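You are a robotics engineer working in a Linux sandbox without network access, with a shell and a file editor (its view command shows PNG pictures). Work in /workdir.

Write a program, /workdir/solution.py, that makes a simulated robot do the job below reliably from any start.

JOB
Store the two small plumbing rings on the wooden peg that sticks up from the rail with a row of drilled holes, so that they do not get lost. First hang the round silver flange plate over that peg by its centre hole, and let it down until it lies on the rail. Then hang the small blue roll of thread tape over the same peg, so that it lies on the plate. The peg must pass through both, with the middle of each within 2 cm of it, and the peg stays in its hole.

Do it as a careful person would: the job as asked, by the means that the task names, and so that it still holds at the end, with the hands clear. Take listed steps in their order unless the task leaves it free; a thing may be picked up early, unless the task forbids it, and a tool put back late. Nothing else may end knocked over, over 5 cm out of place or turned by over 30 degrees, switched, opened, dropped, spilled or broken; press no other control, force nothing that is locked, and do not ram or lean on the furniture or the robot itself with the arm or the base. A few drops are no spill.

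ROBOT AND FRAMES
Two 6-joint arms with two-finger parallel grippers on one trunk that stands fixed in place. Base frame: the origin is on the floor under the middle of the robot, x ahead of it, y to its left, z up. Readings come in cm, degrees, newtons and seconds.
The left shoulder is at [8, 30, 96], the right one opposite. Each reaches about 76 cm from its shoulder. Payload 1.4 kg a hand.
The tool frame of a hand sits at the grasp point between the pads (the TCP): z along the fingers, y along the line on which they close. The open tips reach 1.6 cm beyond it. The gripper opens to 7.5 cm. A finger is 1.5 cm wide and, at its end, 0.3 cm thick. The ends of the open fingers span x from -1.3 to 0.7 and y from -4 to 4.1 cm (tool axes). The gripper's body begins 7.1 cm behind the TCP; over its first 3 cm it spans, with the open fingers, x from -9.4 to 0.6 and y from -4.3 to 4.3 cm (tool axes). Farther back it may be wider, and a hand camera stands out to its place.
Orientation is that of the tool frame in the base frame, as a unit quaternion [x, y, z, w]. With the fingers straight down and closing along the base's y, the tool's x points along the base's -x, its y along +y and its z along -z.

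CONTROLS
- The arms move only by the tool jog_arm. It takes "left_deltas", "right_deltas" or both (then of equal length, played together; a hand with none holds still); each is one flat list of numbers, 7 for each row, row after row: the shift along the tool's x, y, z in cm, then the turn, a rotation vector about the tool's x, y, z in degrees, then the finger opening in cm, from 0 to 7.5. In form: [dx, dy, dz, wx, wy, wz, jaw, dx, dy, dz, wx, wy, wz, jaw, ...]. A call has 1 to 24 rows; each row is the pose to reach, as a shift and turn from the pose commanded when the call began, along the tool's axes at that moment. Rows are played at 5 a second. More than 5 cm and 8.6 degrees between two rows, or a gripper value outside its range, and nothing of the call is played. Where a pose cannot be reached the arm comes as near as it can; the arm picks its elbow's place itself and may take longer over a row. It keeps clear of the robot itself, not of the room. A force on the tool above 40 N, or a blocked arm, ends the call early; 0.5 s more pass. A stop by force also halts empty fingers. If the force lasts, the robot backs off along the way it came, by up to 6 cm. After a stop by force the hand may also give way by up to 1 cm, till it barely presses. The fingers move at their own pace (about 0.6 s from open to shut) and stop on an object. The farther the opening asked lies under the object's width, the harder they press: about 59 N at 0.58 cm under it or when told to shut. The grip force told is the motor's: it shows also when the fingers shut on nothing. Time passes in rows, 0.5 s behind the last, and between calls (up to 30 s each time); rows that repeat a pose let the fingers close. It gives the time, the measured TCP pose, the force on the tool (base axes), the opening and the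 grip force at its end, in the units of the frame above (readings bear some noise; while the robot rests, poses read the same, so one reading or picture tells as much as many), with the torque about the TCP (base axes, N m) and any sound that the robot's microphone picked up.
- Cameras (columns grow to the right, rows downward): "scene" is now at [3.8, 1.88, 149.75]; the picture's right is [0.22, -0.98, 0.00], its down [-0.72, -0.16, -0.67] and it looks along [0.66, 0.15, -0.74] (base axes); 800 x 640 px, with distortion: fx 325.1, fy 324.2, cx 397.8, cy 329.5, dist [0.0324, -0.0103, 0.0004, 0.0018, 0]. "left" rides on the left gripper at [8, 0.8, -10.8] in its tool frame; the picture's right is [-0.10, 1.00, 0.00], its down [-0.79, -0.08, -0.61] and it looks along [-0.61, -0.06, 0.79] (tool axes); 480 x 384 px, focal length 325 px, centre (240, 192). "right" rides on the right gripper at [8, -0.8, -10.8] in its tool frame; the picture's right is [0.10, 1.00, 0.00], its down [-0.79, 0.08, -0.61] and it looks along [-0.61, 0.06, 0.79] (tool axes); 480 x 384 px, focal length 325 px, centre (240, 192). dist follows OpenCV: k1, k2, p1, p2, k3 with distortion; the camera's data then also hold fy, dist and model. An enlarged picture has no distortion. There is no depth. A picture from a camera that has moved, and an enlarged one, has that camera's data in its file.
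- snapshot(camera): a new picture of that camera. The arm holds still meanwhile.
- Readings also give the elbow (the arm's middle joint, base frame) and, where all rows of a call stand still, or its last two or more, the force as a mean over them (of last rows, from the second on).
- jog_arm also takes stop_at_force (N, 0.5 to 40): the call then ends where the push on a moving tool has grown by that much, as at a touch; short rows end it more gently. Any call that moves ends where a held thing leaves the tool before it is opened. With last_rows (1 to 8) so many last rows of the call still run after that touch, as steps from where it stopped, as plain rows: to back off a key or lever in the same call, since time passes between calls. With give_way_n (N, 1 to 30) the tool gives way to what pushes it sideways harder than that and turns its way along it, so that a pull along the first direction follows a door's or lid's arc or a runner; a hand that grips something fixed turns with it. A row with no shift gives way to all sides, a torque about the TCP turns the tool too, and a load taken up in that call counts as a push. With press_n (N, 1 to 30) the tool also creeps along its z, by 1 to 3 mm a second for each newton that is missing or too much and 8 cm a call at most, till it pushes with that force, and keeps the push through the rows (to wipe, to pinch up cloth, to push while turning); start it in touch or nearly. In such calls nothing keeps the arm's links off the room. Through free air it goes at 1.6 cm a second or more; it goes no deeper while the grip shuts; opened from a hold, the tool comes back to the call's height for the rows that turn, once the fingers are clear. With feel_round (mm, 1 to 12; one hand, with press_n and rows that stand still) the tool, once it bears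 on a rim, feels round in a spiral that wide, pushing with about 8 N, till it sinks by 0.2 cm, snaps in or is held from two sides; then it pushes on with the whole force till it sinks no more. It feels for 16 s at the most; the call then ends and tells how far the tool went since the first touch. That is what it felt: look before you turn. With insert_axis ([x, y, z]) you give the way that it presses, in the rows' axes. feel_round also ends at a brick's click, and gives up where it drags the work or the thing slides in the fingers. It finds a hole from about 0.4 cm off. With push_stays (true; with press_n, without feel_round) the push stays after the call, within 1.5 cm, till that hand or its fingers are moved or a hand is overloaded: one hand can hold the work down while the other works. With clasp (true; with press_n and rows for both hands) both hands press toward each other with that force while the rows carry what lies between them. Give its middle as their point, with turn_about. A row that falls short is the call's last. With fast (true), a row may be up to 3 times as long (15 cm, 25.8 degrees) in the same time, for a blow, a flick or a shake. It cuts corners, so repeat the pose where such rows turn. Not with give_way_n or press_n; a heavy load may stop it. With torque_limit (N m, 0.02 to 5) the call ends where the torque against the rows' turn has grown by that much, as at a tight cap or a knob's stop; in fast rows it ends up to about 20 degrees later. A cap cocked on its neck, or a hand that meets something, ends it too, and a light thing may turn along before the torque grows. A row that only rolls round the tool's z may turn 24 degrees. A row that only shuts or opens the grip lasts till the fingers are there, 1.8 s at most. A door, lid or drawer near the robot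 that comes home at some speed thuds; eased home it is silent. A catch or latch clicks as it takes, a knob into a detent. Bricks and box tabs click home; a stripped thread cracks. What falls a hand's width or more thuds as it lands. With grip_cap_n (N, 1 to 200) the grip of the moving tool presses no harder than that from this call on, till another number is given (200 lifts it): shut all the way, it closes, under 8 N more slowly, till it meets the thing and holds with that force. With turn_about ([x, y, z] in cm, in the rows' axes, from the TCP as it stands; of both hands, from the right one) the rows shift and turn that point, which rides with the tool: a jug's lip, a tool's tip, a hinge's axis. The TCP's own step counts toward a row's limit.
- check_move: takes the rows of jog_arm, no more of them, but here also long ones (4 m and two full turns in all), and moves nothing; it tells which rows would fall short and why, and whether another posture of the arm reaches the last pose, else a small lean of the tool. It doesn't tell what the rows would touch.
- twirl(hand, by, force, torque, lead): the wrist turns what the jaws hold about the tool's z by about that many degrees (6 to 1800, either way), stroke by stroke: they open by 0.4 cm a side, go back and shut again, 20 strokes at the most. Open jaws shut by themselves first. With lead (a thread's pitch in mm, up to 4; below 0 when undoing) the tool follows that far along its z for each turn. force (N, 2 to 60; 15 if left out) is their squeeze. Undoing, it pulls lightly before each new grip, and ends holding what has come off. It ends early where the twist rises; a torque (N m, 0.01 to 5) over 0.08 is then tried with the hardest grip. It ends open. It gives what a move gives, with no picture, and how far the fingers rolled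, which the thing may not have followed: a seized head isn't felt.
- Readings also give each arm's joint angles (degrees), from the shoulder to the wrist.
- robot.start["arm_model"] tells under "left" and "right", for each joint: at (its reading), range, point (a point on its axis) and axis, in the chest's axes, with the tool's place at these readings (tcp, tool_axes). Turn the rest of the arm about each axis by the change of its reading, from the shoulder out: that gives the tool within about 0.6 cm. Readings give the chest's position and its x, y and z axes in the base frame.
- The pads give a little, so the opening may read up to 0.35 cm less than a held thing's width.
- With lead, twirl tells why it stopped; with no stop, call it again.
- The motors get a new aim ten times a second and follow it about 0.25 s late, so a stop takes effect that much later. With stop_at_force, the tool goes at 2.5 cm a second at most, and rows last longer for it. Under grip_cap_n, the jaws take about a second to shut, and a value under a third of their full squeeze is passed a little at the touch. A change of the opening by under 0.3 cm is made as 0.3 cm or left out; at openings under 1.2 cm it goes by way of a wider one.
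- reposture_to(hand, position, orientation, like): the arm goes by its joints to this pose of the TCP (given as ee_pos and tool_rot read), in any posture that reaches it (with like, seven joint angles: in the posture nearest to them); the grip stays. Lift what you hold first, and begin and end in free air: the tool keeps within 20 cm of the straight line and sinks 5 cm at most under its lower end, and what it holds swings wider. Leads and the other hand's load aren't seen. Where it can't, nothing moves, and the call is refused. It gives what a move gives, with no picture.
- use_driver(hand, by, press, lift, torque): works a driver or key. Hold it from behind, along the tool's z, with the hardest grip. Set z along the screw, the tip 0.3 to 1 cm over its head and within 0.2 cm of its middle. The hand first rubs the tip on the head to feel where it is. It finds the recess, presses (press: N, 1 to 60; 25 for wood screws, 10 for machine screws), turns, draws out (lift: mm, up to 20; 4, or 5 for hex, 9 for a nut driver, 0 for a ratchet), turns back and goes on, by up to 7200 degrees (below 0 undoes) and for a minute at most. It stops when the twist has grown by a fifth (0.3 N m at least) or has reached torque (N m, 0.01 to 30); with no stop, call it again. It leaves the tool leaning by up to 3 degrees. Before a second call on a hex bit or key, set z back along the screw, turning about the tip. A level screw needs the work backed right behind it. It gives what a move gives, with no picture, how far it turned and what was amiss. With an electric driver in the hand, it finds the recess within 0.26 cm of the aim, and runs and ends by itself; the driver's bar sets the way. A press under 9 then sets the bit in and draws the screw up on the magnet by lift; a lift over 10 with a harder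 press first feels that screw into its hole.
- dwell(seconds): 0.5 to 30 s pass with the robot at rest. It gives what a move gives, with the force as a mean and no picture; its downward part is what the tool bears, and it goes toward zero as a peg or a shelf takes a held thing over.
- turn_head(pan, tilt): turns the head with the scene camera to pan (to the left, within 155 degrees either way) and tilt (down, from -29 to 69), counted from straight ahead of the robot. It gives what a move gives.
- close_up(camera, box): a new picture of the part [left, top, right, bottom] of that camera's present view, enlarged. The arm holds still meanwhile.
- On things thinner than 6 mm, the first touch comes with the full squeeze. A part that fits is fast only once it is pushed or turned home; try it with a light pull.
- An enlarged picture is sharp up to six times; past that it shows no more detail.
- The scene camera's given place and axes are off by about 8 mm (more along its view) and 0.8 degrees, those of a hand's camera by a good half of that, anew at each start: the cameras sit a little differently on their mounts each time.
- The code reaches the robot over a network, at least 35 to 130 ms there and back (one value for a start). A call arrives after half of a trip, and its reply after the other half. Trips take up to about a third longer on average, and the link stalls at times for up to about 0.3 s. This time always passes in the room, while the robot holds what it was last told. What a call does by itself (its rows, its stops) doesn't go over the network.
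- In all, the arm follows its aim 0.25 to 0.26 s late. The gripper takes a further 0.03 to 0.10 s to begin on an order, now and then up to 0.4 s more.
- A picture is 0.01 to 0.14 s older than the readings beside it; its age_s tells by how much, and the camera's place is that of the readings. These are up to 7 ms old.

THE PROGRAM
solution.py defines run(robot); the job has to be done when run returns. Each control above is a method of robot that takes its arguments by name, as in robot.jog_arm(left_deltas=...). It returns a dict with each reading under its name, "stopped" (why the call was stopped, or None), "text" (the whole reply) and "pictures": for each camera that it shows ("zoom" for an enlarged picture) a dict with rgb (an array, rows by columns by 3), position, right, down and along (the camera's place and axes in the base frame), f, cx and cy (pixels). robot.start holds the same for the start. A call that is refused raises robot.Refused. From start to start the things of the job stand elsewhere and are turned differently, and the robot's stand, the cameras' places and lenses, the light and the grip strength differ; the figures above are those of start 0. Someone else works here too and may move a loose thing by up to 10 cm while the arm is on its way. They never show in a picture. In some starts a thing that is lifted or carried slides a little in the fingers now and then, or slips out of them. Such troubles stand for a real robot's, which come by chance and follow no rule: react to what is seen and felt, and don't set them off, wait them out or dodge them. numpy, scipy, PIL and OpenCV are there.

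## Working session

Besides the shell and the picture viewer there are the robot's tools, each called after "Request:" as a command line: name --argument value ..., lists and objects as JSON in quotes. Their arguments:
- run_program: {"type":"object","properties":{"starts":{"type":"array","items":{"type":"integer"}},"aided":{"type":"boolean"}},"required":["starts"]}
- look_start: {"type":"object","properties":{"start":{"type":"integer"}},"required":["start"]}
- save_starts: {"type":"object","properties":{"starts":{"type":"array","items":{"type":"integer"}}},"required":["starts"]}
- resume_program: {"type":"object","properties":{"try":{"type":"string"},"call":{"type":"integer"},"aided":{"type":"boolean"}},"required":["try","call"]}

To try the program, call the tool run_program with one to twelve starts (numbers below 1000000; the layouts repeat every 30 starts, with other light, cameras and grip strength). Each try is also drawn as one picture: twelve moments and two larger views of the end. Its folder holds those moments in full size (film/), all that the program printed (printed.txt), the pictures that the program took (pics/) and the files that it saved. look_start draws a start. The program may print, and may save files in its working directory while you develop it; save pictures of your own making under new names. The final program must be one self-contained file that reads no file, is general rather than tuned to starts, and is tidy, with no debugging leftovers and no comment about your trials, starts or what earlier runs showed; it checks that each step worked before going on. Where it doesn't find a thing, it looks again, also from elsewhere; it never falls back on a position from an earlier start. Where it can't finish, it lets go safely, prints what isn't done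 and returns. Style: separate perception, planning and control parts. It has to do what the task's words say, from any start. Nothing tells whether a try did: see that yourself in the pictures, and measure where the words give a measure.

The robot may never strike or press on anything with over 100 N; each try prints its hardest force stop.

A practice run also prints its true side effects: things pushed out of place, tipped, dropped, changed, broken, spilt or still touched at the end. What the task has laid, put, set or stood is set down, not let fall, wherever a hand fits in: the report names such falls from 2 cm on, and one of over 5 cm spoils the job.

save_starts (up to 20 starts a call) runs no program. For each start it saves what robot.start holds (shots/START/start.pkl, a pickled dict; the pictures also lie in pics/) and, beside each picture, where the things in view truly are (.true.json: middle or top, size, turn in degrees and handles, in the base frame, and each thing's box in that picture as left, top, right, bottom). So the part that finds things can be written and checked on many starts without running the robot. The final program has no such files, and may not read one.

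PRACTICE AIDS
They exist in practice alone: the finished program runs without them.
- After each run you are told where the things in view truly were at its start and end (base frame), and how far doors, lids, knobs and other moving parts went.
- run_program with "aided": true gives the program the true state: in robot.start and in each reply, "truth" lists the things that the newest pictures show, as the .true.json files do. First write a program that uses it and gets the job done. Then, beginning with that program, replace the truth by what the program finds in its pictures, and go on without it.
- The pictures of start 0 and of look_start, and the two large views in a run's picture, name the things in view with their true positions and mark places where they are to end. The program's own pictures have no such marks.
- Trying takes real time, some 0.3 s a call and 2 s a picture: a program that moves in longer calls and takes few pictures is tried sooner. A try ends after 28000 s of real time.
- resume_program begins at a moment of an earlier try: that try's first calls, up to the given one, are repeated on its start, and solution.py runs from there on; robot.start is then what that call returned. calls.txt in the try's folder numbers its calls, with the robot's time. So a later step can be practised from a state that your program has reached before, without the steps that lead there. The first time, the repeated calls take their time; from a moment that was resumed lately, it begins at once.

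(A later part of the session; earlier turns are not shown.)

```bash
cd /workdir && sed -n 1,520p solution.py
```

```text
"""Hang the flange plate and then the roll of thread tape on the peg of the drilled rail.

Perception fits edge models of the rail, the rings and the fingers to the pictures. Planning picks hand
poses that are within reach and clear of the other things. Control steers by the hand's camera, checks each
step, and after a setback lets go safely and looks anew. Lengths are in cm, angles in degrees.
"""

import copy

import cv2
import numpy as np
from scipy.spatial.transform import Rotation
from scipy.stats import qmc


# --------------------------------------------------------------------------
# Geometry
# --------------------------------------------------------------------------

UP = np.array([0.0, 0.0, 1.0])


def unit(vectors):
    return vectors / np.maximum(np.linalg.norm(vectors, axis=-1, keepdims=True), 1e-9)


def turn(rotation_vector):
    """Rotation matrix of a rotation vector given in degrees."""
    return Rotation.from_rotvec(rotation_vector, degrees=True).as_matrix()


def turn_vector(matrix):
    return Rotation.from_matrix(matrix).as_rotvec(degrees=True)


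def turn_onto(source, target):
    """The smallest rotation that takes one unit vector onto another."""
    axis = np.cross(source, target)
    return turn(unit(axis) * np.degrees(np.arctan2(np.linalg.norm(axis), source @ target)))


class Pose:
    """A frame: its origin, and its axes as the columns of a matrix."""

    def __init__(self, origin, axes=None):
        self.origin = np.array(origin, float)
        self.axes = np.eye(3) if axes is None else np.array(axes, float)

    def __matmul__(self, other):
        return Pose(self.place(other.origin), self.axes @ other.axes)

    def place(self, points):
        return np.asarray(points) @ self.axes.T + self.origin

    def local(self, points):
        return (np.asarray(points) - self.origin) @ self.axes

    def inverse(self):
        return Pose(self.local(np.zeros(3)), self.axes.T)

    def shifted(self, shift):
        return Pose(self.origin + shift, self.axes)

    def moved(self, step):
        """The frame after a shift (cm) and a turn about its origin (degrees)."""
        return Pose(self.origin + step[:3], turn(step[3:]) @ self.axes)

    def step_to(self, other):
        return np.r_[other.origin - self.origin, turn_vector(other.axes @ self.axes.T)]

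    @property
    def lean(self):
        """Angle between the frame's z axis and the vertical."""
        return np.degrees(np.arccos(np.clip(self.axes[2, 2], -1, 1)))


def subdivide(start, poses, shift, angle):
    """A way from `start` through poses, in steps of at most that many cm and degrees."""
    way = []
    for last, pose in zip([start, *poses], poses):
        step = last.step_to(pose)
        count = int(np.ceil(max(np.linalg.norm(step[:3]) / shift, np.linalg.norm(step[3:]) / angle, 1)))
        way += [last.moved(step * (k + 1) / count) for k in range(count)]
    return way


# --------------------------------------------------------------------------
# Perception: shapes, each of which tells the edges that it shows to an eye
# --------------------------------------------------------------------------

def line_edge(start, end, spacing):
    start, end = np.array(start, float), np.array(end, float)
    count = max(2, round(np.linalg.norm(end - start) / spacing))
    shares = (np.arange(count)[:, None] + 0.5) / count
    return start + shares * (end - start), np.tile(unit(end - start), (count, 1))


def circle_edge(centre, radius, count):
    angles = np.arange(count) * 2 * np.pi / count
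    outward = np.column_stack([np.cos(angles), np.sin(angles), np.zeros(count)])
    return np.asarray(centre) + radius * outward, np.cross(UP, outward)


class Turned:
    """A convex body of revolution, given by (radius, height, sharp) corners from the bottom up."""

    def __init__(self, corners, spacing):
        self.corners = np.array([corner[:2] for corner in corners], float)
        self.sharp = [corner[2] for corner in corners]
        self.spacing = spacing
        self.radius, self.height = self.corners.max(axis=0)
        self.normals = unit(np.diff(self.corners, axis=0)[:, ::-1] * [1, -1])

    def edges(self, eye):
        return self._circles(eye) + self._flanks(eye)

    def _circles(self, eye):
        found = []
        for index, (radius, height) in enumerate(self.corners):
            count = max(20, round(2 * np.pi * radius / self.spacing))
            points, tangents = circle_edge(height * UP, radius, count)
            sight = unit(eye - points)
            sight = np.column_stack([np.sum(sight * np.cross(tangents, UP), axis=1), sight[:, 2]])
            facing = sight @ self.normals[max(index - 1, 0):index + 1].T > 0
            shown = facing.any(axis=1) & (self.sharp[index] | ~facing.all(axis=1))
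            found.append((points, tangents, shown))
        return found

    def _flanks(self, eye):
        found = []
        for low, high, normal in zip(self.corners, self.corners[1:], self.normals):
            if normal[0] < 0.05:
                continue
            cosine = (normal @ low - normal[1] * eye[2]) / (normal[0] * np.hypot(*eye[:2]) + 1e-9)
            for side in (-1, 1):
                angle = np.arctan2(eye[1], eye[0]) + side * np.arccos(np.clip(cosine, -1, 1))
                ends = [(r * np.cos(angle), r * np.sin(angle), z) for r, z in (low, high)]
                points, tangents = line_edge(*ends, self.spacing / 2)
                found.append((points, tangents, np.full(len(points), abs(cosine) < 1)))
        return found

    def corner_points(self):
        return np.vstack([circle_edge(z * UP, r, 16)[0] for r, z in self.corners])


class Dish(Turned):
    """The same as a thin shell that is open upward, so that its sharp circles show all round."""

    def edges(self, eye):
        return [(points, tangents, np.full(len(points), sharp))
                for (points, tangents, _), sharp in zip(self._circles(eye), self.sharp)]


class Rail:
    """The drilled rail, about the middle of its top, with its length along y."""

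    HALF_WIDTH, HALF_LENGTH, HEIGHT = 2.52, 10.98, 3.33
    HOLES, HOLE_RADIUS = (-7.5, -2.5, 2.5, 7.5), 0.52

    def __init__(self, peg_hole=None):
        self.peg_hole = peg_hole
        self.low = np.array([-self.HALF_WIDTH, -self.HALF_LENGTH, -self.HEIGHT])
        self.high = np.array([self.HALF_WIDTH, self.HALF_LENGTH, 0.0])

    @property
    def peg_foot(self):
        return np.array([0.0, self.peg_hole, 0.0])

    def edges(self, eye):
        found = []
        for axis in range(3):
            others = [k for k in range(3) if k != axis]
            for sides in ((0, 0), (0, 1), (1, 0), (1, 1)):
                start, end, shown = self.low.copy(), self.high.copy(), False
                for k, side in zip(others, sides):
                    start[k] = end[k] = (self.low, self.high)[side][k]
                    shown |= eye[k] > self.high[k] if side else eye[k] < self.low[k]
                points, tangents = line_edge(start, end, 0.4 if axis == 1 else 0.25)
                found.append((points, tangents, np.full(len(points), shown)))
        for hole in self.HOLES:
            points, tangents = circle_edge([0, hole, 0], self.HOLE_RADIUS, 24)
            found.append((points, tangents, np.full(len(points), hole != self.peg_hole)))
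        if self.peg_hole is not None:
            found += [(points + self.peg_foot, *rest) for points, *rest in PEG.edges(eye - self.peg_foot)]
        return found

    def corner_points(self):
        return np.array(np.meshgrid(*zip(self.low, self.high))).reshape(3, -1).T


class Fingers:
    """The outline that the two fingers show to the hand's camera, in the tool's frame."""

    OUTLINE = np.array([(0.59, 2.06, -4.32), (0.60, 0.73, -1.17), (0.65, 0.22, 1.48), (0.50, 0.01, 1.60),
                        (-0.51, 0.00, 1.58), (-1.78, 0.00, 0.19), (-4.48, 0.17, -2.87)])

    def __init__(self, opening):
        self.outlines = [(self.OUTLINE + [0, opening / 2, 0]) * [1, side, 1] for side in (-1, 1)]

    def edges(self, eye):
        lines = [line_edge(a, b, 0.15) for outline in self.outlines for a, b in zip(outline, outline[1:])]
        return [(points, tangents, np.ones(len(points), bool)) for points, tangents in lines]


FLANGE = Turned([(0.86, 0, True), (3.05, 0, True), (2.865, 0.51, True), (2.04, 0.735, False),
                 (1.19, 0.855, False), (0.86, 0.83, True)], 0.2)
UPTURNED_FLANGE = Dish([(1.19, 0, False), (2.865, 0.345, True), (3.05, 0.855, True), (0.86, 0.855, True)], 0.2)
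TAPE = Turned([(1.08, 0, True), (1.23, 0, True), (2.69, 0, True), (2.69, 1.5, True),
               (1.23, 1.5, True), (1.08, 1.5, True)], 0.2)
PEG = Turned([(0.48, 0, True), (0.48, 2.7, True), (0.395, 2.82, True), (0, 2.82, False)], 0.2)


# --------------------------------------------------------------------------
# Perception: finding a shape in a picture by its edges
# --------------------------------------------------------------------------

class View:
    """An undistorted picture and the pose of its camera (x right, y down, z ahead)."""

    WEAK_EDGE = 0.02

    def __init__(self, picture, camera):
        self.rgb, self.camera = picture["rgb"], camera
        self.focal = picture["f"]
        self.centre = np.array([picture["cx"], picture["cy"]], float) - 0.5
        self.size = np.array(self.rgb.shape[1::-1])
        self.free = np.ones(self.rgb.shape[:2], np.uint8)
        self.gradient = self._gradient(self.rgb.astype(np.float32), 1.0)
        self.log_grey = np.log(cv2.GaussianBlur(self.rgb.astype(np.float32).mean(axis=2), (0, 0), 0.8) + 15)

    @staticmethod
    def _gradient(image, blur):
        image = cv2.GaussianBlur(image, (0, 0), blur)
        level = cv2.GaussianBlur(image.mean(axis=2), (0, 0), 3 * blur)[..., None] + 40
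        return [cv2.Sobel(image, cv2.CV_32F, *order, scale=1 / 8) / level for order in ((1, 0), (0, 1))]

    def project(self, points):
        local = self.camera.local(points)
        return self.centre + self.focal * local[..., :2] / np.maximum(local[..., 2:], 0.1)

    def ray(self, pixels):
        """Directions through pixels, scaled to a depth of one."""
        flat = (np.asarray(pixels) - self.centre) / self.focal
        return np.concatenate([flat, np.ones_like(flat[..., :1])], axis=-1) @ self.camera.axes.T

    def depth(self, points):
        return self.camera.local(points)[..., 2]

    def from_above(self, middle, half_size, pixels_per_cm):
        """The picture as the same camera would take it looking straight down, round a point."""
        camera = Pose(self.camera.origin, [[0, -1, 0], [-1, 0, 0], [0, 0, -1]])
        offset, size = camera.local(middle), (2 * pixels_per_cm * np.array(half_size[::-1])).astype(int)
        cx, cy = size / 2 - pixels_per_cm * offset[:2]
        picture = {"rgb": np.zeros((size[1], size[0], 3), np.uint8), "f": pixels_per_cm * offset[2], "cx": cx, "cy": cy}
        cells = np.dstack(np.meshgrid(np.arange(size[0]), np.arange(size[1])))
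        source = self.project(camera.origin + 100 * View(picture, camera).ray(cells)).astype(np.float32)
        picture["rgb"] = cv2.remap(self.rgb, source, None, cv2.INTER_LINEAR, borderMode=cv2.BORDER_REPLICATE)
        view = View(picture, camera)
        view.free = cv2.remap(self.free, source, None, cv2.INTER_NEAREST)
        return view

    def colours(self, points):
        columns, rows = np.clip(self.project(points), 0, self.size - 1).round().astype(int).T
        return self.rgb[rows, columns].astype(float)

    def brightness(self, pixels):
        """The logarithm of the picture's brightness, between its pixels too."""
        return cv2.remap(self.log_grey, pixels.astype(np.float32), None, cv2.INTER_LINEAR)

    def without(self, *things, margin=3):
        """The view less those parts that things hide, each of which is given by its corner points."""
        view = copy.copy(self)
        view.free = self.free.copy()
        for points in things:
            hull = cv2.convexHull(np.clip(self.project(points), -5000, 5000).round().astype(np.int32))
            cv2.fillConvexPoly(view.free, hull, 0)
            cv2.polylines(view.free, [hull], True, 0, 2 * margin)
        return view

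    def steepness(self, pose):
        """The sine of the angle under which the camera looks down on a frame's x-y plane."""
        return unit(pose.local(self.camera.origin))[2]

    def shows(self, pixels):
        inside = np.all((pixels >= 2) & (pixels <= self.size - 3), axis=-1)
        cells = np.clip(pixels, 0, self.size - 1).round().astype(int)
        return inside & (self.free[cells[..., 1], cells[..., 0]] > 0)

    def trace(self, shape, pose):
        """The shape's edge points, with their pixels and their normals in the picture."""
        parts = shape.edges(pose.local(self.camera.origin))
        points, tangents, shown = (np.concatenate(column) for column in zip(*parts))
        points, tangents = pose.place(points[shown]), tangents[shown] @ pose.axes.T
        pixels = self.project(points)
        normals = unit(self.project(points + 0.01 * tangents) - pixels)[:, ::-1] * [1, -1]
        return points, pixels, normals

    def edges_across(self, pixels, normals, reach):
        """Offsets and strengths (0 to 1) of the edges that lie across each normal."""
        steps = np.arange(-reach - 1, reach + 2, dtype=float)
        grid = (pixels[:, None] + steps[:, None] * normals[:, None]).astype(np.float32)
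        gx, gy = (cv2.remap(g, grid, None, cv2.INTER_LINEAR) for g in self.gradient)
        nx, ny = normals[:, 0, None, None], normals[:, 1, None, None]
        across = np.linalg.norm(gx * nx + gy * ny, axis=2)
        along = np.linalg.norm(gy * nx - gx * ny, axis=2)[:, 1:-1]
        before, here, after = across[:, :-2], across[:, 1:-1], across[:, 2:]
        peak = (here >= before) & (here > after)
        offsets = steps[1:-1] + peak * 0.5 * (after - before) / np.maximum(2 * here - before - after, 1e-9)
        strength = np.maximum(here - along, 0) ** 2 * peak
        return offsets, strength / (strength + self.WEAK_EDGE ** 2)

    def direction_field(self, shrink):
        """A small picture of the edges, as doubled-angle vectors of saturated length."""
        small = cv2.resize(self.rgb.astype(np.float32), None, fx=1 / shrink, fy=1 / shrink,
                           interpolation=cv2.INTER_AREA)
        gx, gy = self._gradient(small, 0.7)
        field = np.dstack([np.sum(gx * gx - gy * gy, axis=2), np.sum(2 * gx * gy, axis=2)])
        field /= np.linalg.norm(field, axis=2, keepdims=True) + (3 * self.WEAK_EDGE) ** 2
        field *= cv2.resize(self.free, field.shape[1::-1], interpolation=cv2.INTER_NEAREST)[..., None]
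        return cv2.GaussianBlur(field, (0, 0), 0.7)


class Fit:
    """A pose of a shape, and the share of its edges that the pictures bear out."""

    def __init__(self, pose, support, points):
        self.pose, self.support, self.points = pose, support, points

    @property
    def is_sound(self):
        return self.support > 0.5 and self.points > 50

    def merit(self):
        return self.support * self.points / (self.points + 40)


def refine(shape, view, pose, expected, spread, blurs=(3, 2, 1.5, 1, 1)):
    """Pull a pose onto the picture's edges; `spread` is how far it may lie from `expected`."""
    stiffness = np.diag(1.0 / np.asarray(spread, float) ** 2)
    for blur in blurs:
        points, pixels, normals = view.trace(shape, pose)
        seen = view.shows(pixels) & (view.depth(points) > 3)
        if seen.sum() < 12:
            return Fit(pose, 0.0, 0)
        points, pixels, normals = points[seen], pixels[seen], normals[seen]
        pull = np.column_stack([normals * view.focal, -np.sum(normals * (pixels - view.centre), axis=1)])
        pull = (pull / view.depth(points)[:, None]) @ view.camera.axes.T
        slopes = np.hstack([pull, np.radians(np.cross(points - pose.origin, pull))])
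        offsets, strengths = view.edges_across(pixels, normals, int(3 * blur) + 1)
        step, away = np.zeros(6), expected.step_to(pose)
        for _ in range(5):
            match = strengths * np.exp(-0.5 * ((offsets - (slopes @ step)[:, None]) / blur) ** 2)
            mass = match.sum(axis=1)
            target = np.sum(match * offsets, axis=1) / (mass + 1e-9)
            weighted = slopes.T * (mass / (mass + 0.3) / (2 * blur) ** 2)
            step = np.linalg.solve(weighted @ slopes + stiffness, weighted @ target - stiffness @ away)
        pose = pose.moved(step)
    return Fit(pose, match.max(axis=1).mean(), len(points))


def sweep(shape, view, guesses, reach, shrink):
    """Slide each guess across the picture by up to `reach` cm; give the placings, best first."""
    field = view.direction_field(shrink)
    placings = []
    for guess in guesses:
        _, pixels, normals = view.trace(shape, guess)
        depth, anchor = view.depth(guess.origin), view.project(guess.origin)
        span = int(np.ceil(reach * view.focal / depth / shrink))
        cells = ((pixels + 0.5) / shrink - 0.5).round().astype(int)
        useful = np.all((cells > -span) & (cells < view.size / shrink + span), axis=1)
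        if useful.sum() < 12:
            continue
        cells, normals = cells[useful], normals[useful]
        doubled = np.column_stack([normals[:, 0] ** 2 - normals[:, 1] ** 2, 2 * normals.prod(axis=1)])
        low, high = cells.min(axis=0), cells.max(axis=0) + 1
        stencil = np.zeros((*(high - low)[::-1], 2), np.float32)
        rarity = 1.3 - doubled @ doubled.mean(axis=0)
        stencil[cells[:, 1] - low[1], cells[:, 0] - low[0]] = doubled * rarity[:, None]
        window = cv2.warpAffine(field, np.float32([[1, 0, span - low[0]], [0, 1, span - low[1]]]),
                                tuple(int(n) for n in high - low + 2 * span), flags=cv2.INTER_NEAREST)
        scores = cv2.matchTemplate(window, stencil, cv2.TM_CCORR) / np.linalg.norm(stencil, axis=2).sum()
        for _ in range(2):
            _, score, _, best = cv2.minMaxLoc(scores)
            cv2.circle(scores, best, 4, -1, -1)
            pixel = anchor + (np.array(best) - span) * shrink
            placings.append((score, Pose(view.camera.origin + depth * view.ray(pixel), guess.axes)))
    return [pose for _, pose in sorted(placings, key=lambda placing: -placing[0])]


def distinct(view, poses, apart, count):
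    """The first poses of a list, but no more than three on the same spot of the picture."""
    chosen, pixels = [], []
    for pose in poses:
        pixel = view.project(pose.origin)
        if sum(np.linalg.norm(other - pixel) < apart for other in pixels) < 3:
            chosen.append(pose)
            pixels.append(pixel)
            if len(chosen) == count:
                break
    return chosen


def locate(shape, view, expected, spread, is_good, grain=0.14, guesses=100, finalists=10):
    """The pose of the best good fit within about twice `spread` (3 shifts, 3 turns) of the expected; or None."""
    spread = np.asarray(spread, float)
    sight = unit(expected.origin - view.camera.origin)
    samples = 4 * qmc.Halton(4, scramble=False).random(guesses + 1)[1:] - 2
    poses = [expected.moved(np.r_[sight * np.linalg.norm(sight * spread[:3]) * sample[0], sample[1:] * spread[3:]])
             for sample in samples]
    shrink = max(1, round(grain * view.focal / max(view.depth(expected.origin), 5)))
    starts = distinct(view, sweep(shape, view, poses, 2.2 * spread[:3].max(), shrink), 3 * shrink, finalists)
    blurs = np.geomspace(max(shrink, 2), 1, 7)

    def best_of(fits):
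        return max(fits, key=lambda fit: (is_good(fit), fit.merit()))

    best = best_of([refine(shape, view, start, expected, spread, blurs) for start in [expected] + starts])
    best = best_of([best] + [refine(shape, view, best.pose, expected, spread, blurs[skip:]) for skip in (0, 3)])
    return best.pose if is_good(best) else None


# --------------------------------------------------------------------------
# Perception: the things of the job
# --------------------------------------------------------------------------

GRAZING = 0.2  # under this steepness a view tells little of how the plate leans


def blue_share(view, points, ratio):
    red, _, blue = view.colours(points).T
    return np.mean(blue > ratio * red + 2)


def looks_blue(view, pose):
    points = np.vstack([circle_edge(z * UP, 0.7 * TAPE.radius, 24)[0] for z in (0, TAPE.height)])
    return blue_share(view, pose.place(points), 1.2) > 0.55


def looks_silver(view, pose):
    """Not blue, and not seen edge-on, where any straight line would pass for the plate."""
    points = circle_edge(0.8 * FLANGE.height * UP, 0.7 * FLANGE.radius, 48)[0]
    return view.steepness(pose) > GRAZING and blue_share(view, pose.place(points), 1.4) < 0.5


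class Ring:
    """One of the two rings. `seat` is its due height over the rail; `shape` is that of its sides which is up."""

    def __init__(self, name, sides, looks_right, seat):
        self.name, self.sides, self.looks_right, self.seat = name, sides, looks_right, seat
        self.shape = sides[0]
        self.width = 2 * self.shape.radius
        self.opening = min(self.width + 1.5, 7.5)

    def hull(self, pose):
        return pose.place(self.shape.corner_points())

    def is_shown(self, view, fit):
        return fit.is_sound and self.looks_right(view, fit.pose)


PLATE = Ring("flange plate", (FLANGE, UPTURNED_FLANGE), looks_silver, seat=0.0)
ROLL = Ring("roll of tape", (TAPE,), looks_blue, seat=FLANGE.height)
RINGS = (PLATE, ROLL)

WORK_AREA = (np.array([62.0, 8.0, 90.0]), (20, 36))
SHADE_LINE = np.array([0.84, 0.0, -0.15])  # where the bench's rounded top turns dark, counted from its front edge


def camera_pose(picture):
    axes = np.column_stack([picture["right"], picture["down"], picture["along"]])
    return Pose(picture["position"], Rotation.from_matrix(axes).as_matrix())


def find_fingers(view, opening):
    """Where the tool's frame lies in a view whose camera pose is given in that frame; or None."""
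    return locate(Fingers(opening), view, Pose(np.zeros(3)), [0.7, 0.7, 0.8, 0.4, 0.4, 0.4],
                  lambda fit: fit.support > 0.75, grain=0.12, guesses=40, finalists=6)


def find_ring(view, ring, expected, shift, lean):
    """A ring's pose within some cm and degrees of the expected one, or None."""
    return locate(ring.shape, view, expected, [shift] * 3 + [lean, lean, 0.1], lambda fit: ring.is_shown(view, fit),
                  guesses=100, finalists=12)


def track_ring(view, ring, expected, shift, lean):
    """The same for a ring that was seen there a moment ago, so that its edges alone decide."""
    return locate(ring.shape, view, expected, [shift] * 3 + [lean, lean, 0.1], lambda fit: fit.is_sound,
                  guesses=25 if lean < 3 else 100, finalists=5 if lean < 3 else 12)


def find_rail(view, rail, expected, shift, lean):
    """The rail's pose within some cm and degrees of the expected one, or None."""
    wide = shift > 0.7
    return locate(rail, view, expected, [shift] * 3 + [lean, lean, 2 * lean],
                  lambda fit: fit.support > 0.55 and fit.points > 100,
                  grain=0.16, guesses=150 if wide else 25, finalists=15 if wide else 4)


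def find_edge(view, point, distances, half_length):
    """The bench's front edge, at one of these distances from a point on the bench; or None.

    It is found as the line where the lit top ends, and is given as a frame with x pointing inward.
    """
    along, lines = np.linspace(-half_length, half_length, 61)[:, None], []
    for heading in np.arange(-8, 8.1, 0.5):
        axes = turn(heading * UP)
        points = point + axes @ SHADE_LINE - distances[:, None, None] * axes[:, 0] + along * axes[:, 1]
        pixels = view.project(points)
        normals = unit(view.project(points + 0.1 * axes[:, 1]) - pixels)[..., ::-1] * [1, -1]
        normals *= np.sign(np.sum(normals * (view.project(points + 0.1 * axes[:, 0]) - pixels), -1, keepdims=True))
        contrast = view.brightness(pixels + 1.5 * normals) - view.brightness(pixels - 1.5 * normals)
        seen = view.shows(pixels) & (view.depth(points) > 3)
        scores = np.sum(np.tanh(contrast / 0.3) * seen, axis=1) / (seen.sum(axis=1) + 8)
        lines.append((scores.max(), Pose(point - distances[scores.argmax()] * axes[:, 0], axes)))
    score, edge = max(lines, key=lambda line: line[0])
    return edge if score > 0.2 else None


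def open_holes(view, pose):
```

```bash
cd /workdir && sed -n 520,1010p solution.py
```

```text
def open_holes(view, pose):
    """Those of the rail's holes that look dark."""
    def brightness(hole, radius):
        return view.colours(pose.place(circle_edge([0, hole, 0], radius, 12)[0])).mean()
    return [hole for hole in Rail.HOLES if brightness(hole, 0.2) < 0.72 * brightness(hole, 1.3)]


def search_bench(shape, view, middle, half_size, orientations, tile, lean):
    """Fits of a shape anywhere round `middle` at about that height, best first."""
    above = view.from_above(middle, half_size, 10)
    xs, ys = (np.linspace(-half, half, 2 * int(np.ceil(2 * half / tile)) + 1)[1::2] for half in half_size)
    guesses = [Pose(middle + [x, y, 0], axes) for x in xs for y in ys for axes in orientations]
    starts = distinct(above, sweep(shape, above, guesses, tile / 2 + 1, 2), 10, 576 // tile)
    fits = [refine(shape, view, start, start, [3, 3, 2, lean, lean, 4]) for start in starts]
    return sorted(fits, key=Fit.merit, reverse=True)


def search_ring(view, ring, bench_height, closer=None):
    """The shape and the pose of a ring anywhere on the bench or the rail, lying or leaning; or None.

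    `closer` gives an enlarged view round a point, in which a find is checked.
    """
    middle, half_size = WORK_AREA
    leaning = [turn(heading * UP) @ turn([lean, 0, 0]) for heading in range(0, 360, 45) for lean in (18, 36)]
    for height, orientations, lean in ((0, [np.eye(3)], 1.5), (Rail.HEIGHT, [np.eye(3)], 1.5), (1.5, leaning, 8)):
        plane = np.r_[middle[:2], bench_height + height]
        finds = [fit for side in ring.sides
                 for fit in search_bench(side, view, plane, half_size, orientations, 12, lean)]
        for rough in sorted((fit for fit in finds if ring.is_shown(view, fit)), key=Fit.merit, reverse=True)[:3]:
            close = closer(rough.pose.origin, 15) if closer else view
            fits = {side: refine(side, close, rough.pose, rough.pose, [2, 2, 2, 5, 5, 0.1], (4, 3, 2, 1.5, 1, 1))
                    for side in ring.sides}
            side, fit = max(fits.items(), key=lambda item: item[1].merit())
            if ring.is_shown(close, fit) and fit.points > 120 and (closer or fit.support > 0.62):
                return side, fit.pose
    return None


def search_rail(view, closer, known=None):
    """The rail with its peg, and its pose; or None. `known` is such a pair, for when rings hide the peg."""
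    middle, half_size = WORK_AREA
    headings = [turn(angle * UP) for angle in range(-90, 90, 3)]
    fits = search_bench(Rail(), view, middle + Rail.HEIGHT * UP, half_size, headings, 24, 1.5)
    fits = [fit for fit in fits if fit.support > 0.45 and len(open_holes(view, fit.pose)) >= 2]
    for fit in fits[:2]:
        close = closer(fit.pose.origin, 17)
        pose = refine(Rail(), close, fit.pose, fit.pose, [1, 1, 1, 1, 1, 1]).pose
        if known:
            return Rail(known[0].peg_hole * np.sign(known[1].axes[:, 1] @ pose.axes[:, 1])), pose
        pegs = [refine(PEG, close, foot, foot, [0.05] * 3 + [1] * 3, (2, 1.5, 1.5))
                for foot in (pose @ Pose([0, hole, 0]) for hole in Rail.HOLES)]
        best = int(np.argmax([peg.support for peg in pegs]))
        if pegs[best].support > 0.4:
            return Rail(Rail.HOLES[best]), pose
    return None


class Head:
    """The scene camera."""

    def __init__(self, robot):
        self.robot = robot
        self.picture = robot.start["pictures"]["scene"]

    def face(self, point, pan_offset):
        sight = point - self.picture["position"]
        self.robot.turn_head(pan=float(np.degrees(np.arctan2(sight[1], sight[0])) + pan_offset),
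                             tilt=float(np.degrees(np.arctan2(-sight[2], np.hypot(*sight[:2])))))
        self.picture = self.robot.snapshot(camera="scene")["pictures"]["scene"]

    def look(self, point, half_width):
        """An enlarged picture of `half_width` cm to either side of a point."""
        whole = View(self.picture, camera_pose(self.picture))
        half = np.minimum(whole.focal * half_width / whole.depth(point) * np.array([1, 0.8]), whole.size / 2)
        middle = np.clip(whole.project(point), half, whole.size - half)
        box = [float(n) for n in np.r_[middle - half, middle + half]]
        picture = self.robot.close_up(camera="scene", box=box)["pictures"]["zoom"]
        return View(picture, camera_pose(picture))


# --------------------------------------------------------------------------
# Planning
# --------------------------------------------------------------------------

TIP = np.array([0.5, 0.0, 1.6])
WIDE_OPEN = 7.5

# The plate's rim tapers upward, so fingers cannot hold it while it lies on a flat top. It is raked to the
# bench's edge until it juts out, where the fingers reach below the rim and pinch it. Where the left hand
# cannot rake it from its place, it is first towed by its hole.
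INSET = 0.88         # of the plate's middle from the edge, with which it still lies firm
MAX_INSET = 1.12     # farther in, the fingers would squeeze the plate away
SAFE_INSET = 3.2     # farther out, towing would tip the plate
SLIDE_TILT = 36      # of the tool, which lets the hand's camera see the plate well
RAKE_OPENING = 3.0
RAKE_BEYOND = 3.7    # how far beyond the plate's middle the fingertips come down
RAKE_TOUCH = 3.0     # and how far beyond it they are as they touch it
PINCH_TILT = 43      # of the tool, which sets the front edges of the fingers upright
FINGER_FRONT = 0.65  # how far these edges then stand ahead of the fingertips
PINCH_DEPTH = 1.5    # of the fingertips below the plate, so that these edges and not the corners meet it
FIRM_DEPTH = 2.1     # the same for a plate that has slipped before
GRASP_HEIGHT = 0.45  # of the fingertips over the underside of a ring that is taken where it lies


def heading_of(vector):
    return np.degrees(np.arctan2(vector[1], vector[0]))


def flat(vector):
    return vector * [1, 1, 0]


def ahead(axes):
    """The level direction in which a tilted tool points."""
    return unit(flat(axes[:, 2]))


def upright(pose):
    return Pose(pose.origin, turn_onto(pose.axes[:, 2], UP) @ pose.axes)


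def tool_axes(heading, tilt, normal=UP):
    """Fingers tilted from straight down toward a heading, closing within the plane of that normal."""
    along = turn(heading * UP) @ turn([0, -tilt, 0]) @ -UP
    across = unit(np.cross(normal, along))
    return np.column_stack([np.cross(across, along), across, along])


def tips_at(point, axes):
    """The tool's pose that puts the middle between the fingertips at a point."""
    return Pose(point - axes @ TIP, axes)


def holding_at(point, axes, held):
    """The tool's pose that puts the middle of a held ring's underside at a point."""
    return Pose(point - axes @ held.origin, axes)


def pointing_at(hand, point, tilt):
    """The pose with the fingertips at a point, and the hand in line with its shoulder."""
    return tips_at(point, tool_axes(heading_of(point - hand.kinematics.shoulder), tilt))


def least_tilt(hand, point):
    """The least tilt of the tool with which the fingertips reach a point with ease."""
    return next((tilt for tilt in range(30, 62, 2) if hand.reaches(pointing_at(hand, point, tilt), 38)), 62)


def hand_points(opening):
    """Points on the outside of the fingers, the gripper's body and the camera, in the tool's frame."""
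    levels = [-7.1, -4.3, -2.9, -1.2, 0.2, 1.6]
    points = []
    for z in np.linspace(-7.1, 1.6, 14):
        far = np.interp(z, levels, [-9.4, -5.5, -4.5, -3.0, -1.8, -0.5])
        thickness = np.interp(z, levels, [2.5, 2.05, 1.45, 0.75, 0.45, 0.25])
        points += [(x, side * (opening / 2 + y), z)
                   for x in np.linspace(0.55, far, 4) for y in (0, thickness) for side in (-1, 1)]
    camera = np.array(np.meshgrid(*[(-1.5, 0, 1.5)] * 3)).reshape(3, -1).T - [0, 0, 1]
    return np.vstack([points, camera @ turn([0, -37.5, 0]).T + [8, 0, -10.8]])


class Layout:
    """Where the things are, as the hands see them."""

    def __init__(self, rail, rail_pose, edge):
        self.rail, self.rail_pose, self.edge = rail, rail_pose, edge
        self.rings = {}

    @property
    def peg(self):
        return self.rail_pose.place(self.rail.peg_foot)

    @property
    def bench_height(self):
        return self.peg[2] - Rail.HEIGHT

    @property
    def inward(self):
        return self.edge.axes[:, 0]

    def inset(self, point):
        """How far in from the bench's front edge a point lies."""
        return self.edge.local(point)[0]

    def note(self, ring, found):
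        """Enter the shape and the pose of a ring that was found from afar, where a small lean cannot be told."""
        if found:
            ring.shape, pose = found
            self.rings[ring] = pose if pose.lean > 10 else Pose(pose.origin)

    def shift(self, shift):
        """Move all of it, as when a hand sees one of its things a little off."""
        self.rail_pose, self.edge = self.rail_pose.shifted(shift), self.edge.shifted(shift)
        self.rings = {ring: pose.shifted(shift) for ring, pose in self.rings.items()}

    def seat(self, ring):
        return Pose(self.peg + ring.seat * UP)

    def lies_on_bench(self, ring):
        return self.rings[ring].lean < 10 and self.rings[ring].origin[2] < self.bench_height + 1.0

    def is_seated(self, ring, pose):
        offset = pose.origin - self.seat(ring).origin
        return np.hypot(*offset[:2]) < 1.0 and abs(offset[2]) < (0.4 if ring is ROLL else 1.0) and pose.lean < 10

    def clearance(self, points, ignored):
        """The distances from points to the nearest of the rail, the peg and the rings but one."""
        def to_cylinder(shape, pose):
            local = pose.local(points)
            return np.maximum(np.linalg.norm(flat(local), axis=-1) - shape.radius, local[..., 2] - shape.height)
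        local = self.rail_pose.local(points)
        gaps = [np.maximum(self.rail.low - local, local - self.rail.high).max(axis=-1),
                to_cylinder(PEG, Pose(self.peg))]
        gaps += [to_cylinder(ring.shape, pose) for ring, pose in self.rings.items() if ring is not ignored]
        return np.min(gaps, axis=0)

    def pinch_pose(self, point, gap, height):
        """The tool's pose before a point, with the fingers' front edges a gap short of the bench's edge."""
        back = self.inset(point) + FINGER_FRONT + gap
        return tips_at(point - back * self.inward + height * UP, tool_axes(heading_of(self.inward), PINCH_TILT))


def plan_approach(hand, layout, ring):
    """The tool's axes for going into the plate's hole or round a ring, clear of the rest; or None."""
    lying = layout.rings[ring]
    point = lying.place(GRASP_HEIGHT * UP)
    radial = heading_of(point - hand.kinematics.shoulder)
    if ring.shape is FLANGE:
        points, wanted = hand_points(0), SLIDE_TILT
    else:
        points, wanted = hand_points(ring.opening), least_tilt(hand, layout.peg + (PEG.height + 1.5) * UP)
    options = []
    for offset in range(-45, 46, 5):
        for tilt in range(32, 51, 2):
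            pose = tips_at(point, tool_axes(radial + offset, tilt, lying.axes[:, 2]))
            gap = layout.clearance(pose.place(points), ring).min()
            if gap > -0.2:
                cost = abs(offset) / 10 + abs(tilt - wanted) / 3 + 8 * abs(pose.axes[2, 1])
                cost += 4 * max(1.3 - gap, 0) + 10 * max(0.3 - gap, 0)
                options.append((cost, pose))
    for _, pose in sorted(options, key=lambda option: option[0]):
        if hand.reaches(pose, 40) and hand.reaches(pose.shifted(2 * UP), 33):
            return pose.axes
    return None


def crowding(layout, starts, ends):
    """How far, on average, other things come into the room that the plate needs on straight ways."""
    points = np.linspace(*np.broadcast_arrays(starts, ends), 20)
    points[..., 2] = layout.bench_height
    return np.maximum(FLANGE.radius + 1.0 - layout.clearance(points, PLATE), 0).mean(axis=0)


def plan_rake(hand, layout, middle, margin=0):
    """The tool's axes with which a hand rakes the plate from there to where it can pinch it; or None.

    `margin` is how many degrees of the elbow's bend are to be kept in reserve.
    """
    square, points = heading_of(layout.inward), hand_points(RAKE_OPENING)
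    radial = heading_of(middle - hand.kinematics.shoulder)
    for tilt in range(SLIDE_TILT, 45, 4):
        for offset in (0, 10, 20, 30):
            axes = tool_axes(square + np.sign(radial - square) * offset, tilt)
            pose = tips_at(middle + RAKE_BEYOND * ahead(axes), axes)
            slot = middle - (layout.inset(middle) - INSET) / (ahead(axes) @ layout.inward) * ahead(axes)
            if (crowding(layout, middle, slot) < 0.3 - margin / 25
                    and layout.clearance(pose.place(points), PLATE).min() > 0.6 + margin / 10
                    and hand.reaches(pose.shifted(UP), 38 + margin)
                    and hand.reaches(layout.pinch_pose(slot, -4.5, 3), 30 + margin)):
                return axes
    return None


def plan_tow(hand, raker, layout):
    """The points through which a hand tows the plate to where `raker` can go on with it; or None."""
    def cost(starts, ends):
        return np.linalg.norm(ends - starts, axis=-1) * (1 + 6 * crowding(layout, starts, ends))

    start, inward, along = layout.rings[PLATE].origin, layout.inward, layout.edge.axes[:, 1]
    inset = layout.inset(start)
    detours = np.array([start + depth * inward + side * along for side in np.arange(-9, 9.1, 1.5)
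                        for depth in np.arange(-9, 4.6, 1.5) if depth == side == 0 or inset + depth > SAFE_INSET])
    first_legs = cost(start, detours) + 1.0 * np.any(detours != start, axis=1)
    options = []
    for side in range(-20, 21):
        goal = start + side * along + (SAFE_INSET - inset) * inward
        costs = first_legs + cost(detours, goal)
        options.append((costs.min(), [point for point in (detours[costs.argmin()], goal) if np.any(point != start)]))
    for _, way in sorted(options, key=lambda option: option[0]):
        if (all(hand.reaches(pointing_at(hand, point, 46)) for point in way)
                and plan_rake(raker, layout, way[-1] + 0.7 * inward, margin=5) is not None):
            return way
    return None


def plan_retreat(hand, layout, held, lift):
    """How far the pinched plate, once lifted, can go straight in from the edge."""
    points = np.vstack([hand_points(PLATE.width), PLATE.hull(held)])
    for way in range(4, 8):
        farther = hand.pose.shifted(lift * UP + (way + 1) * layout.inward)
        if layout.clearance(farther.place(points), PLATE).min() < 1 or not hand.reaches(farther, 27):
            return way
    return 8


def plan_holding(hand, held, point):
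    """The tool's axes that bring a held ring to a point as level as the arm's reach allows; or None."""
    level = turn_onto((hand.pose @ held).axes[:, 2], UP) @ hand.pose.axes
    level = turn((heading_of(point - hand.kinematics.shoulder) - heading_of(level[:, 2])) * UP) @ level
    tilt = np.degrees(np.arccos(-level[2, 2]))
    for pitch in np.arange(min(54 - tilt, 0), 19, 2):
        axes = turn(pitch * np.cross(ahead(level), UP)) @ level
        if pitch > -16 and abs(level[2, 1]) < 0.2 and hand.reaches(holding_at(point, axes, held), 38):
            return axes
    return None


def plan_spot(hands, layout, ring, point):
    """A free spot on the bench, close to a point, at which these hands can work on a ring; or None."""
    def is_good(spot):
        poses = [pointing_at(hand, spot + GRASP_HEIGHT * UP, 46) for hand in hands]
        points = np.vstack([ring.hull(Pose(spot))] + [pose.place(hand_points(WIDE_OPEN)) for pose in poses])
        return (layout.inset(spot) > SAFE_INSET + 1 and layout.clearance(points, ring).min() > 1.3
                and all(hand.reaches(pose.shifted(2 * UP), 40) for hand, pose in zip(hands, poses)))

    below = np.r_[point[:2], layout.bench_height]
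    shifts = sorted(([x, y, 0] for x in range(-16, 17) for y in range(-20, 21)), key=np.linalg.norm)
    return next((below + shift for shift in shifts if is_good(below + shift)), None)


def plan_carry(hand, layout, goal, ring=None, held=None):
    """Poses from where the hand is to a goal: up first, but no higher than the things on the way need."""
    start, points = hand.pose, hand_points(hand.reading("opening"))
    if ring:
        points = np.vstack([points, ring.hull(held)])
    for lift in np.arange(1.5, 12, 0.5):
        raised = start.shifted(lift * UP)
        over = goal.shifted(max(raised.origin[2] - goal.origin[2], 0) * UP)
        way = [raised.moved(raised.step_to(over) * share) for share in np.linspace(0, 1, 25)]
        gaps = [layout.clearance(pose.place(points), ring).min() for pose in way]
        if min(gaps) > min(2.0, gaps[-1] - 0.1) and raised.place(TIP)[2] > layout.bench_height + 2.5:
            break
    return raised, over, goal


# --------------------------------------------------------------------------
# Control: the arm
# --------------------------------------------------------------------------

class Kinematics:
    """The arm's six moving joints, from the model that the robot tells."""

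    ELBOW = 2

    def __init__(self, start, hand):
        model, chest = start["arm_model"][hand], Pose(start["chest position"], np.transpose(start["chest axes"]))
        limits = np.array(model["range"], float)
        self.moving = limits[:, 1] > limits[:, 0]
        self.limits = limits[self.moving] + [3, -3]
        self.rest = np.array(model["at"], float)[self.moving]
        self.points = chest.place(np.array(model["point"])[self.moving])
        self.axes = unit(np.array(model["axis"])[self.moving]) @ chest.axes.T
        self.tool = chest @ Pose(model["tcp"], Rotation.from_matrix(np.transpose(model["tool_axes"])).as_matrix())
        self.shoulder = self.points[0]

    def forward(self, angles):
        """The tool's pose, and its step for one degree of each joint."""
        link, lines = Pose(np.zeros(3)), []
        for point, axis, angle in zip(self.points, self.axes, angles - self.rest):
            lines.append((link.place(point), link.axes @ axis))
            rotation = turn(axis * angle)
            link = link @ Pose(point - rotation @ point, rotation)
        tool = link @ self.tool
        columns = [np.r_[np.radians(np.cross(axis, tool.origin - point)), axis] for point, axis in lines]
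        return tool, np.column_stack(columns)

    def solve(self, pose):
        """Joint angles for a pose, or None if it is out of reach."""
        angles = self.rest.copy()
        for _ in range(40):
            tool, jacobian = self.forward(angles)
            step = tool.step_to(pose)
            if np.abs(step).max() < 0.01:
                return angles
            change = np.linalg.solve(jacobian.T @ jacobian + 1e-5 * np.eye(6), jacobian.T @ step)
            angles = np.clip(angles + change / max(1, np.abs(change).max() / 15), *self.limits.T)
            angles[self.ELBOW] = max(angles[self.ELBOW], 18)
        return None

    def reaches(self, pose, bend):
        """Whether the arm gets there with its elbow still bent by that many degrees."""
        angles = self.solve(pose)
        return angles is not None and angles[self.ELBOW] >= bend

    def within_reach(self, pose):
        """The pose, drawn in toward the shoulder or else tilted away from it as far as is needed."""
        inward = unit(flat(self.shoulder - pose.origin))
        for distance in np.arange(0, 12, 0.25):
            for tilt in (0, 4 * distance):
                eased = pose.moved(np.r_[distance * inward, tilt * np.cross(UP, inward)])
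                if self.reaches(eased, 26):
                    return eased
        return pose


class Hand:
    """An arm with its gripper and camera.

    Its poses are the readings, turned by `skew`: the sag of the arm, as told by
    things of known orientation that the camera has seen.
    """

    def __init__(self, robot, name):
        self.robot, self.name = robot, name
        self.kinematics = Kinematics(robot.start, name)
        self.reply = robot.start
        self.skew = np.eye(3)
        self.home = self.command = self.read_pose
        self.jaw = WIDE_OPEN
        self.calibrated = False
        self.mount = self.home.inverse() @ camera_pose(robot.start["pictures"][name])

    def reading(self, what):
        return self.reply[f"{self.name}_{what}"]

    @property
    def read_pose(self):
        return Pose(self.reading("ee_pos"), Rotation.from_quat(self.reading("tool_rot")).as_matrix())

    @property
    def pose(self):
        read = self.read_pose
        return Pose(read.origin, self.skew @ read.axes)

    @property
    def lag(self):
        """How far the tool lies from its command; shifting the command by this takes the strain off the arm."""
        return self.read_pose.origin - self.command.origin

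    def as_read(self, pose):
        return Pose(pose.origin, self.skew.T @ pose.axes)

    def reaches(self, pose, bend=36):
        return self.kinematics.reaches(self.as_read(pose), bend)

    # ---- seeing

    def _picture(self):
        return self.robot.snapshot(camera=self.name)["pictures"][self.name]

    def look(self):
        """A new picture, with the fingers masked out."""
        fingers = [self.pose.place(outline) for outline in Fingers(self.reading("opening")).outlines]
        return View(self._picture(), self.pose @ self.mount).without(*fingers, margin=1)

    def calibrate(self):
        """Find where the camera truly sits, from the outline of the fingers."""
        fit = find_fingers(View(self._picture(), self.mount), self.reading("opening"))
        if fit:
            self.mount, self.calibrated = fit.inverse() @ self.mount, True

    def align(self, view, seen, true_axes):
        """Correct the skew, and the view, by a thing whose axes are known; give its pose after the correction."""
        sag = turn_vector(true_axes @ seen.axes.T @ self.skew)
        if np.linalg.norm(sag) > 10:
            return seen
        self.skew = turn(sag)
        relative, view.camera = view.camera.inverse() @ seen, self.pose @ self.mount
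        return view.camera @ relative

    # ---- moving

    def _play(self, commands, **options):
        while commands:
            rows = []
            for command in commands[:24]:
                relative = self.command.inverse() @ command
                rows += [*relative.origin, *turn_vector(relative.axes), self.jaw]
            self.reply = self.robot.jog_arm(**{f"{self.name}_deltas": [float(n) for n in rows]}, **options)
            self.command, commands = commands[:24][-1], commands[24:]
            if self.reply["stopped"] or "out of reach" in self.reply["text"]:
                self.command = self.read_pose
                return False
        return True

    def _follow(self, commands, pace):
        rows = [self.kinematics.within_reach(row) for row in subdivide(self.command, commands, pace, 5)]
        rows = subdivide(self.command, rows, 4.5, 8)
        return self._play(rows + 2 * rows[-1:])

    def travel(self, *poses, pace=2.0):
```

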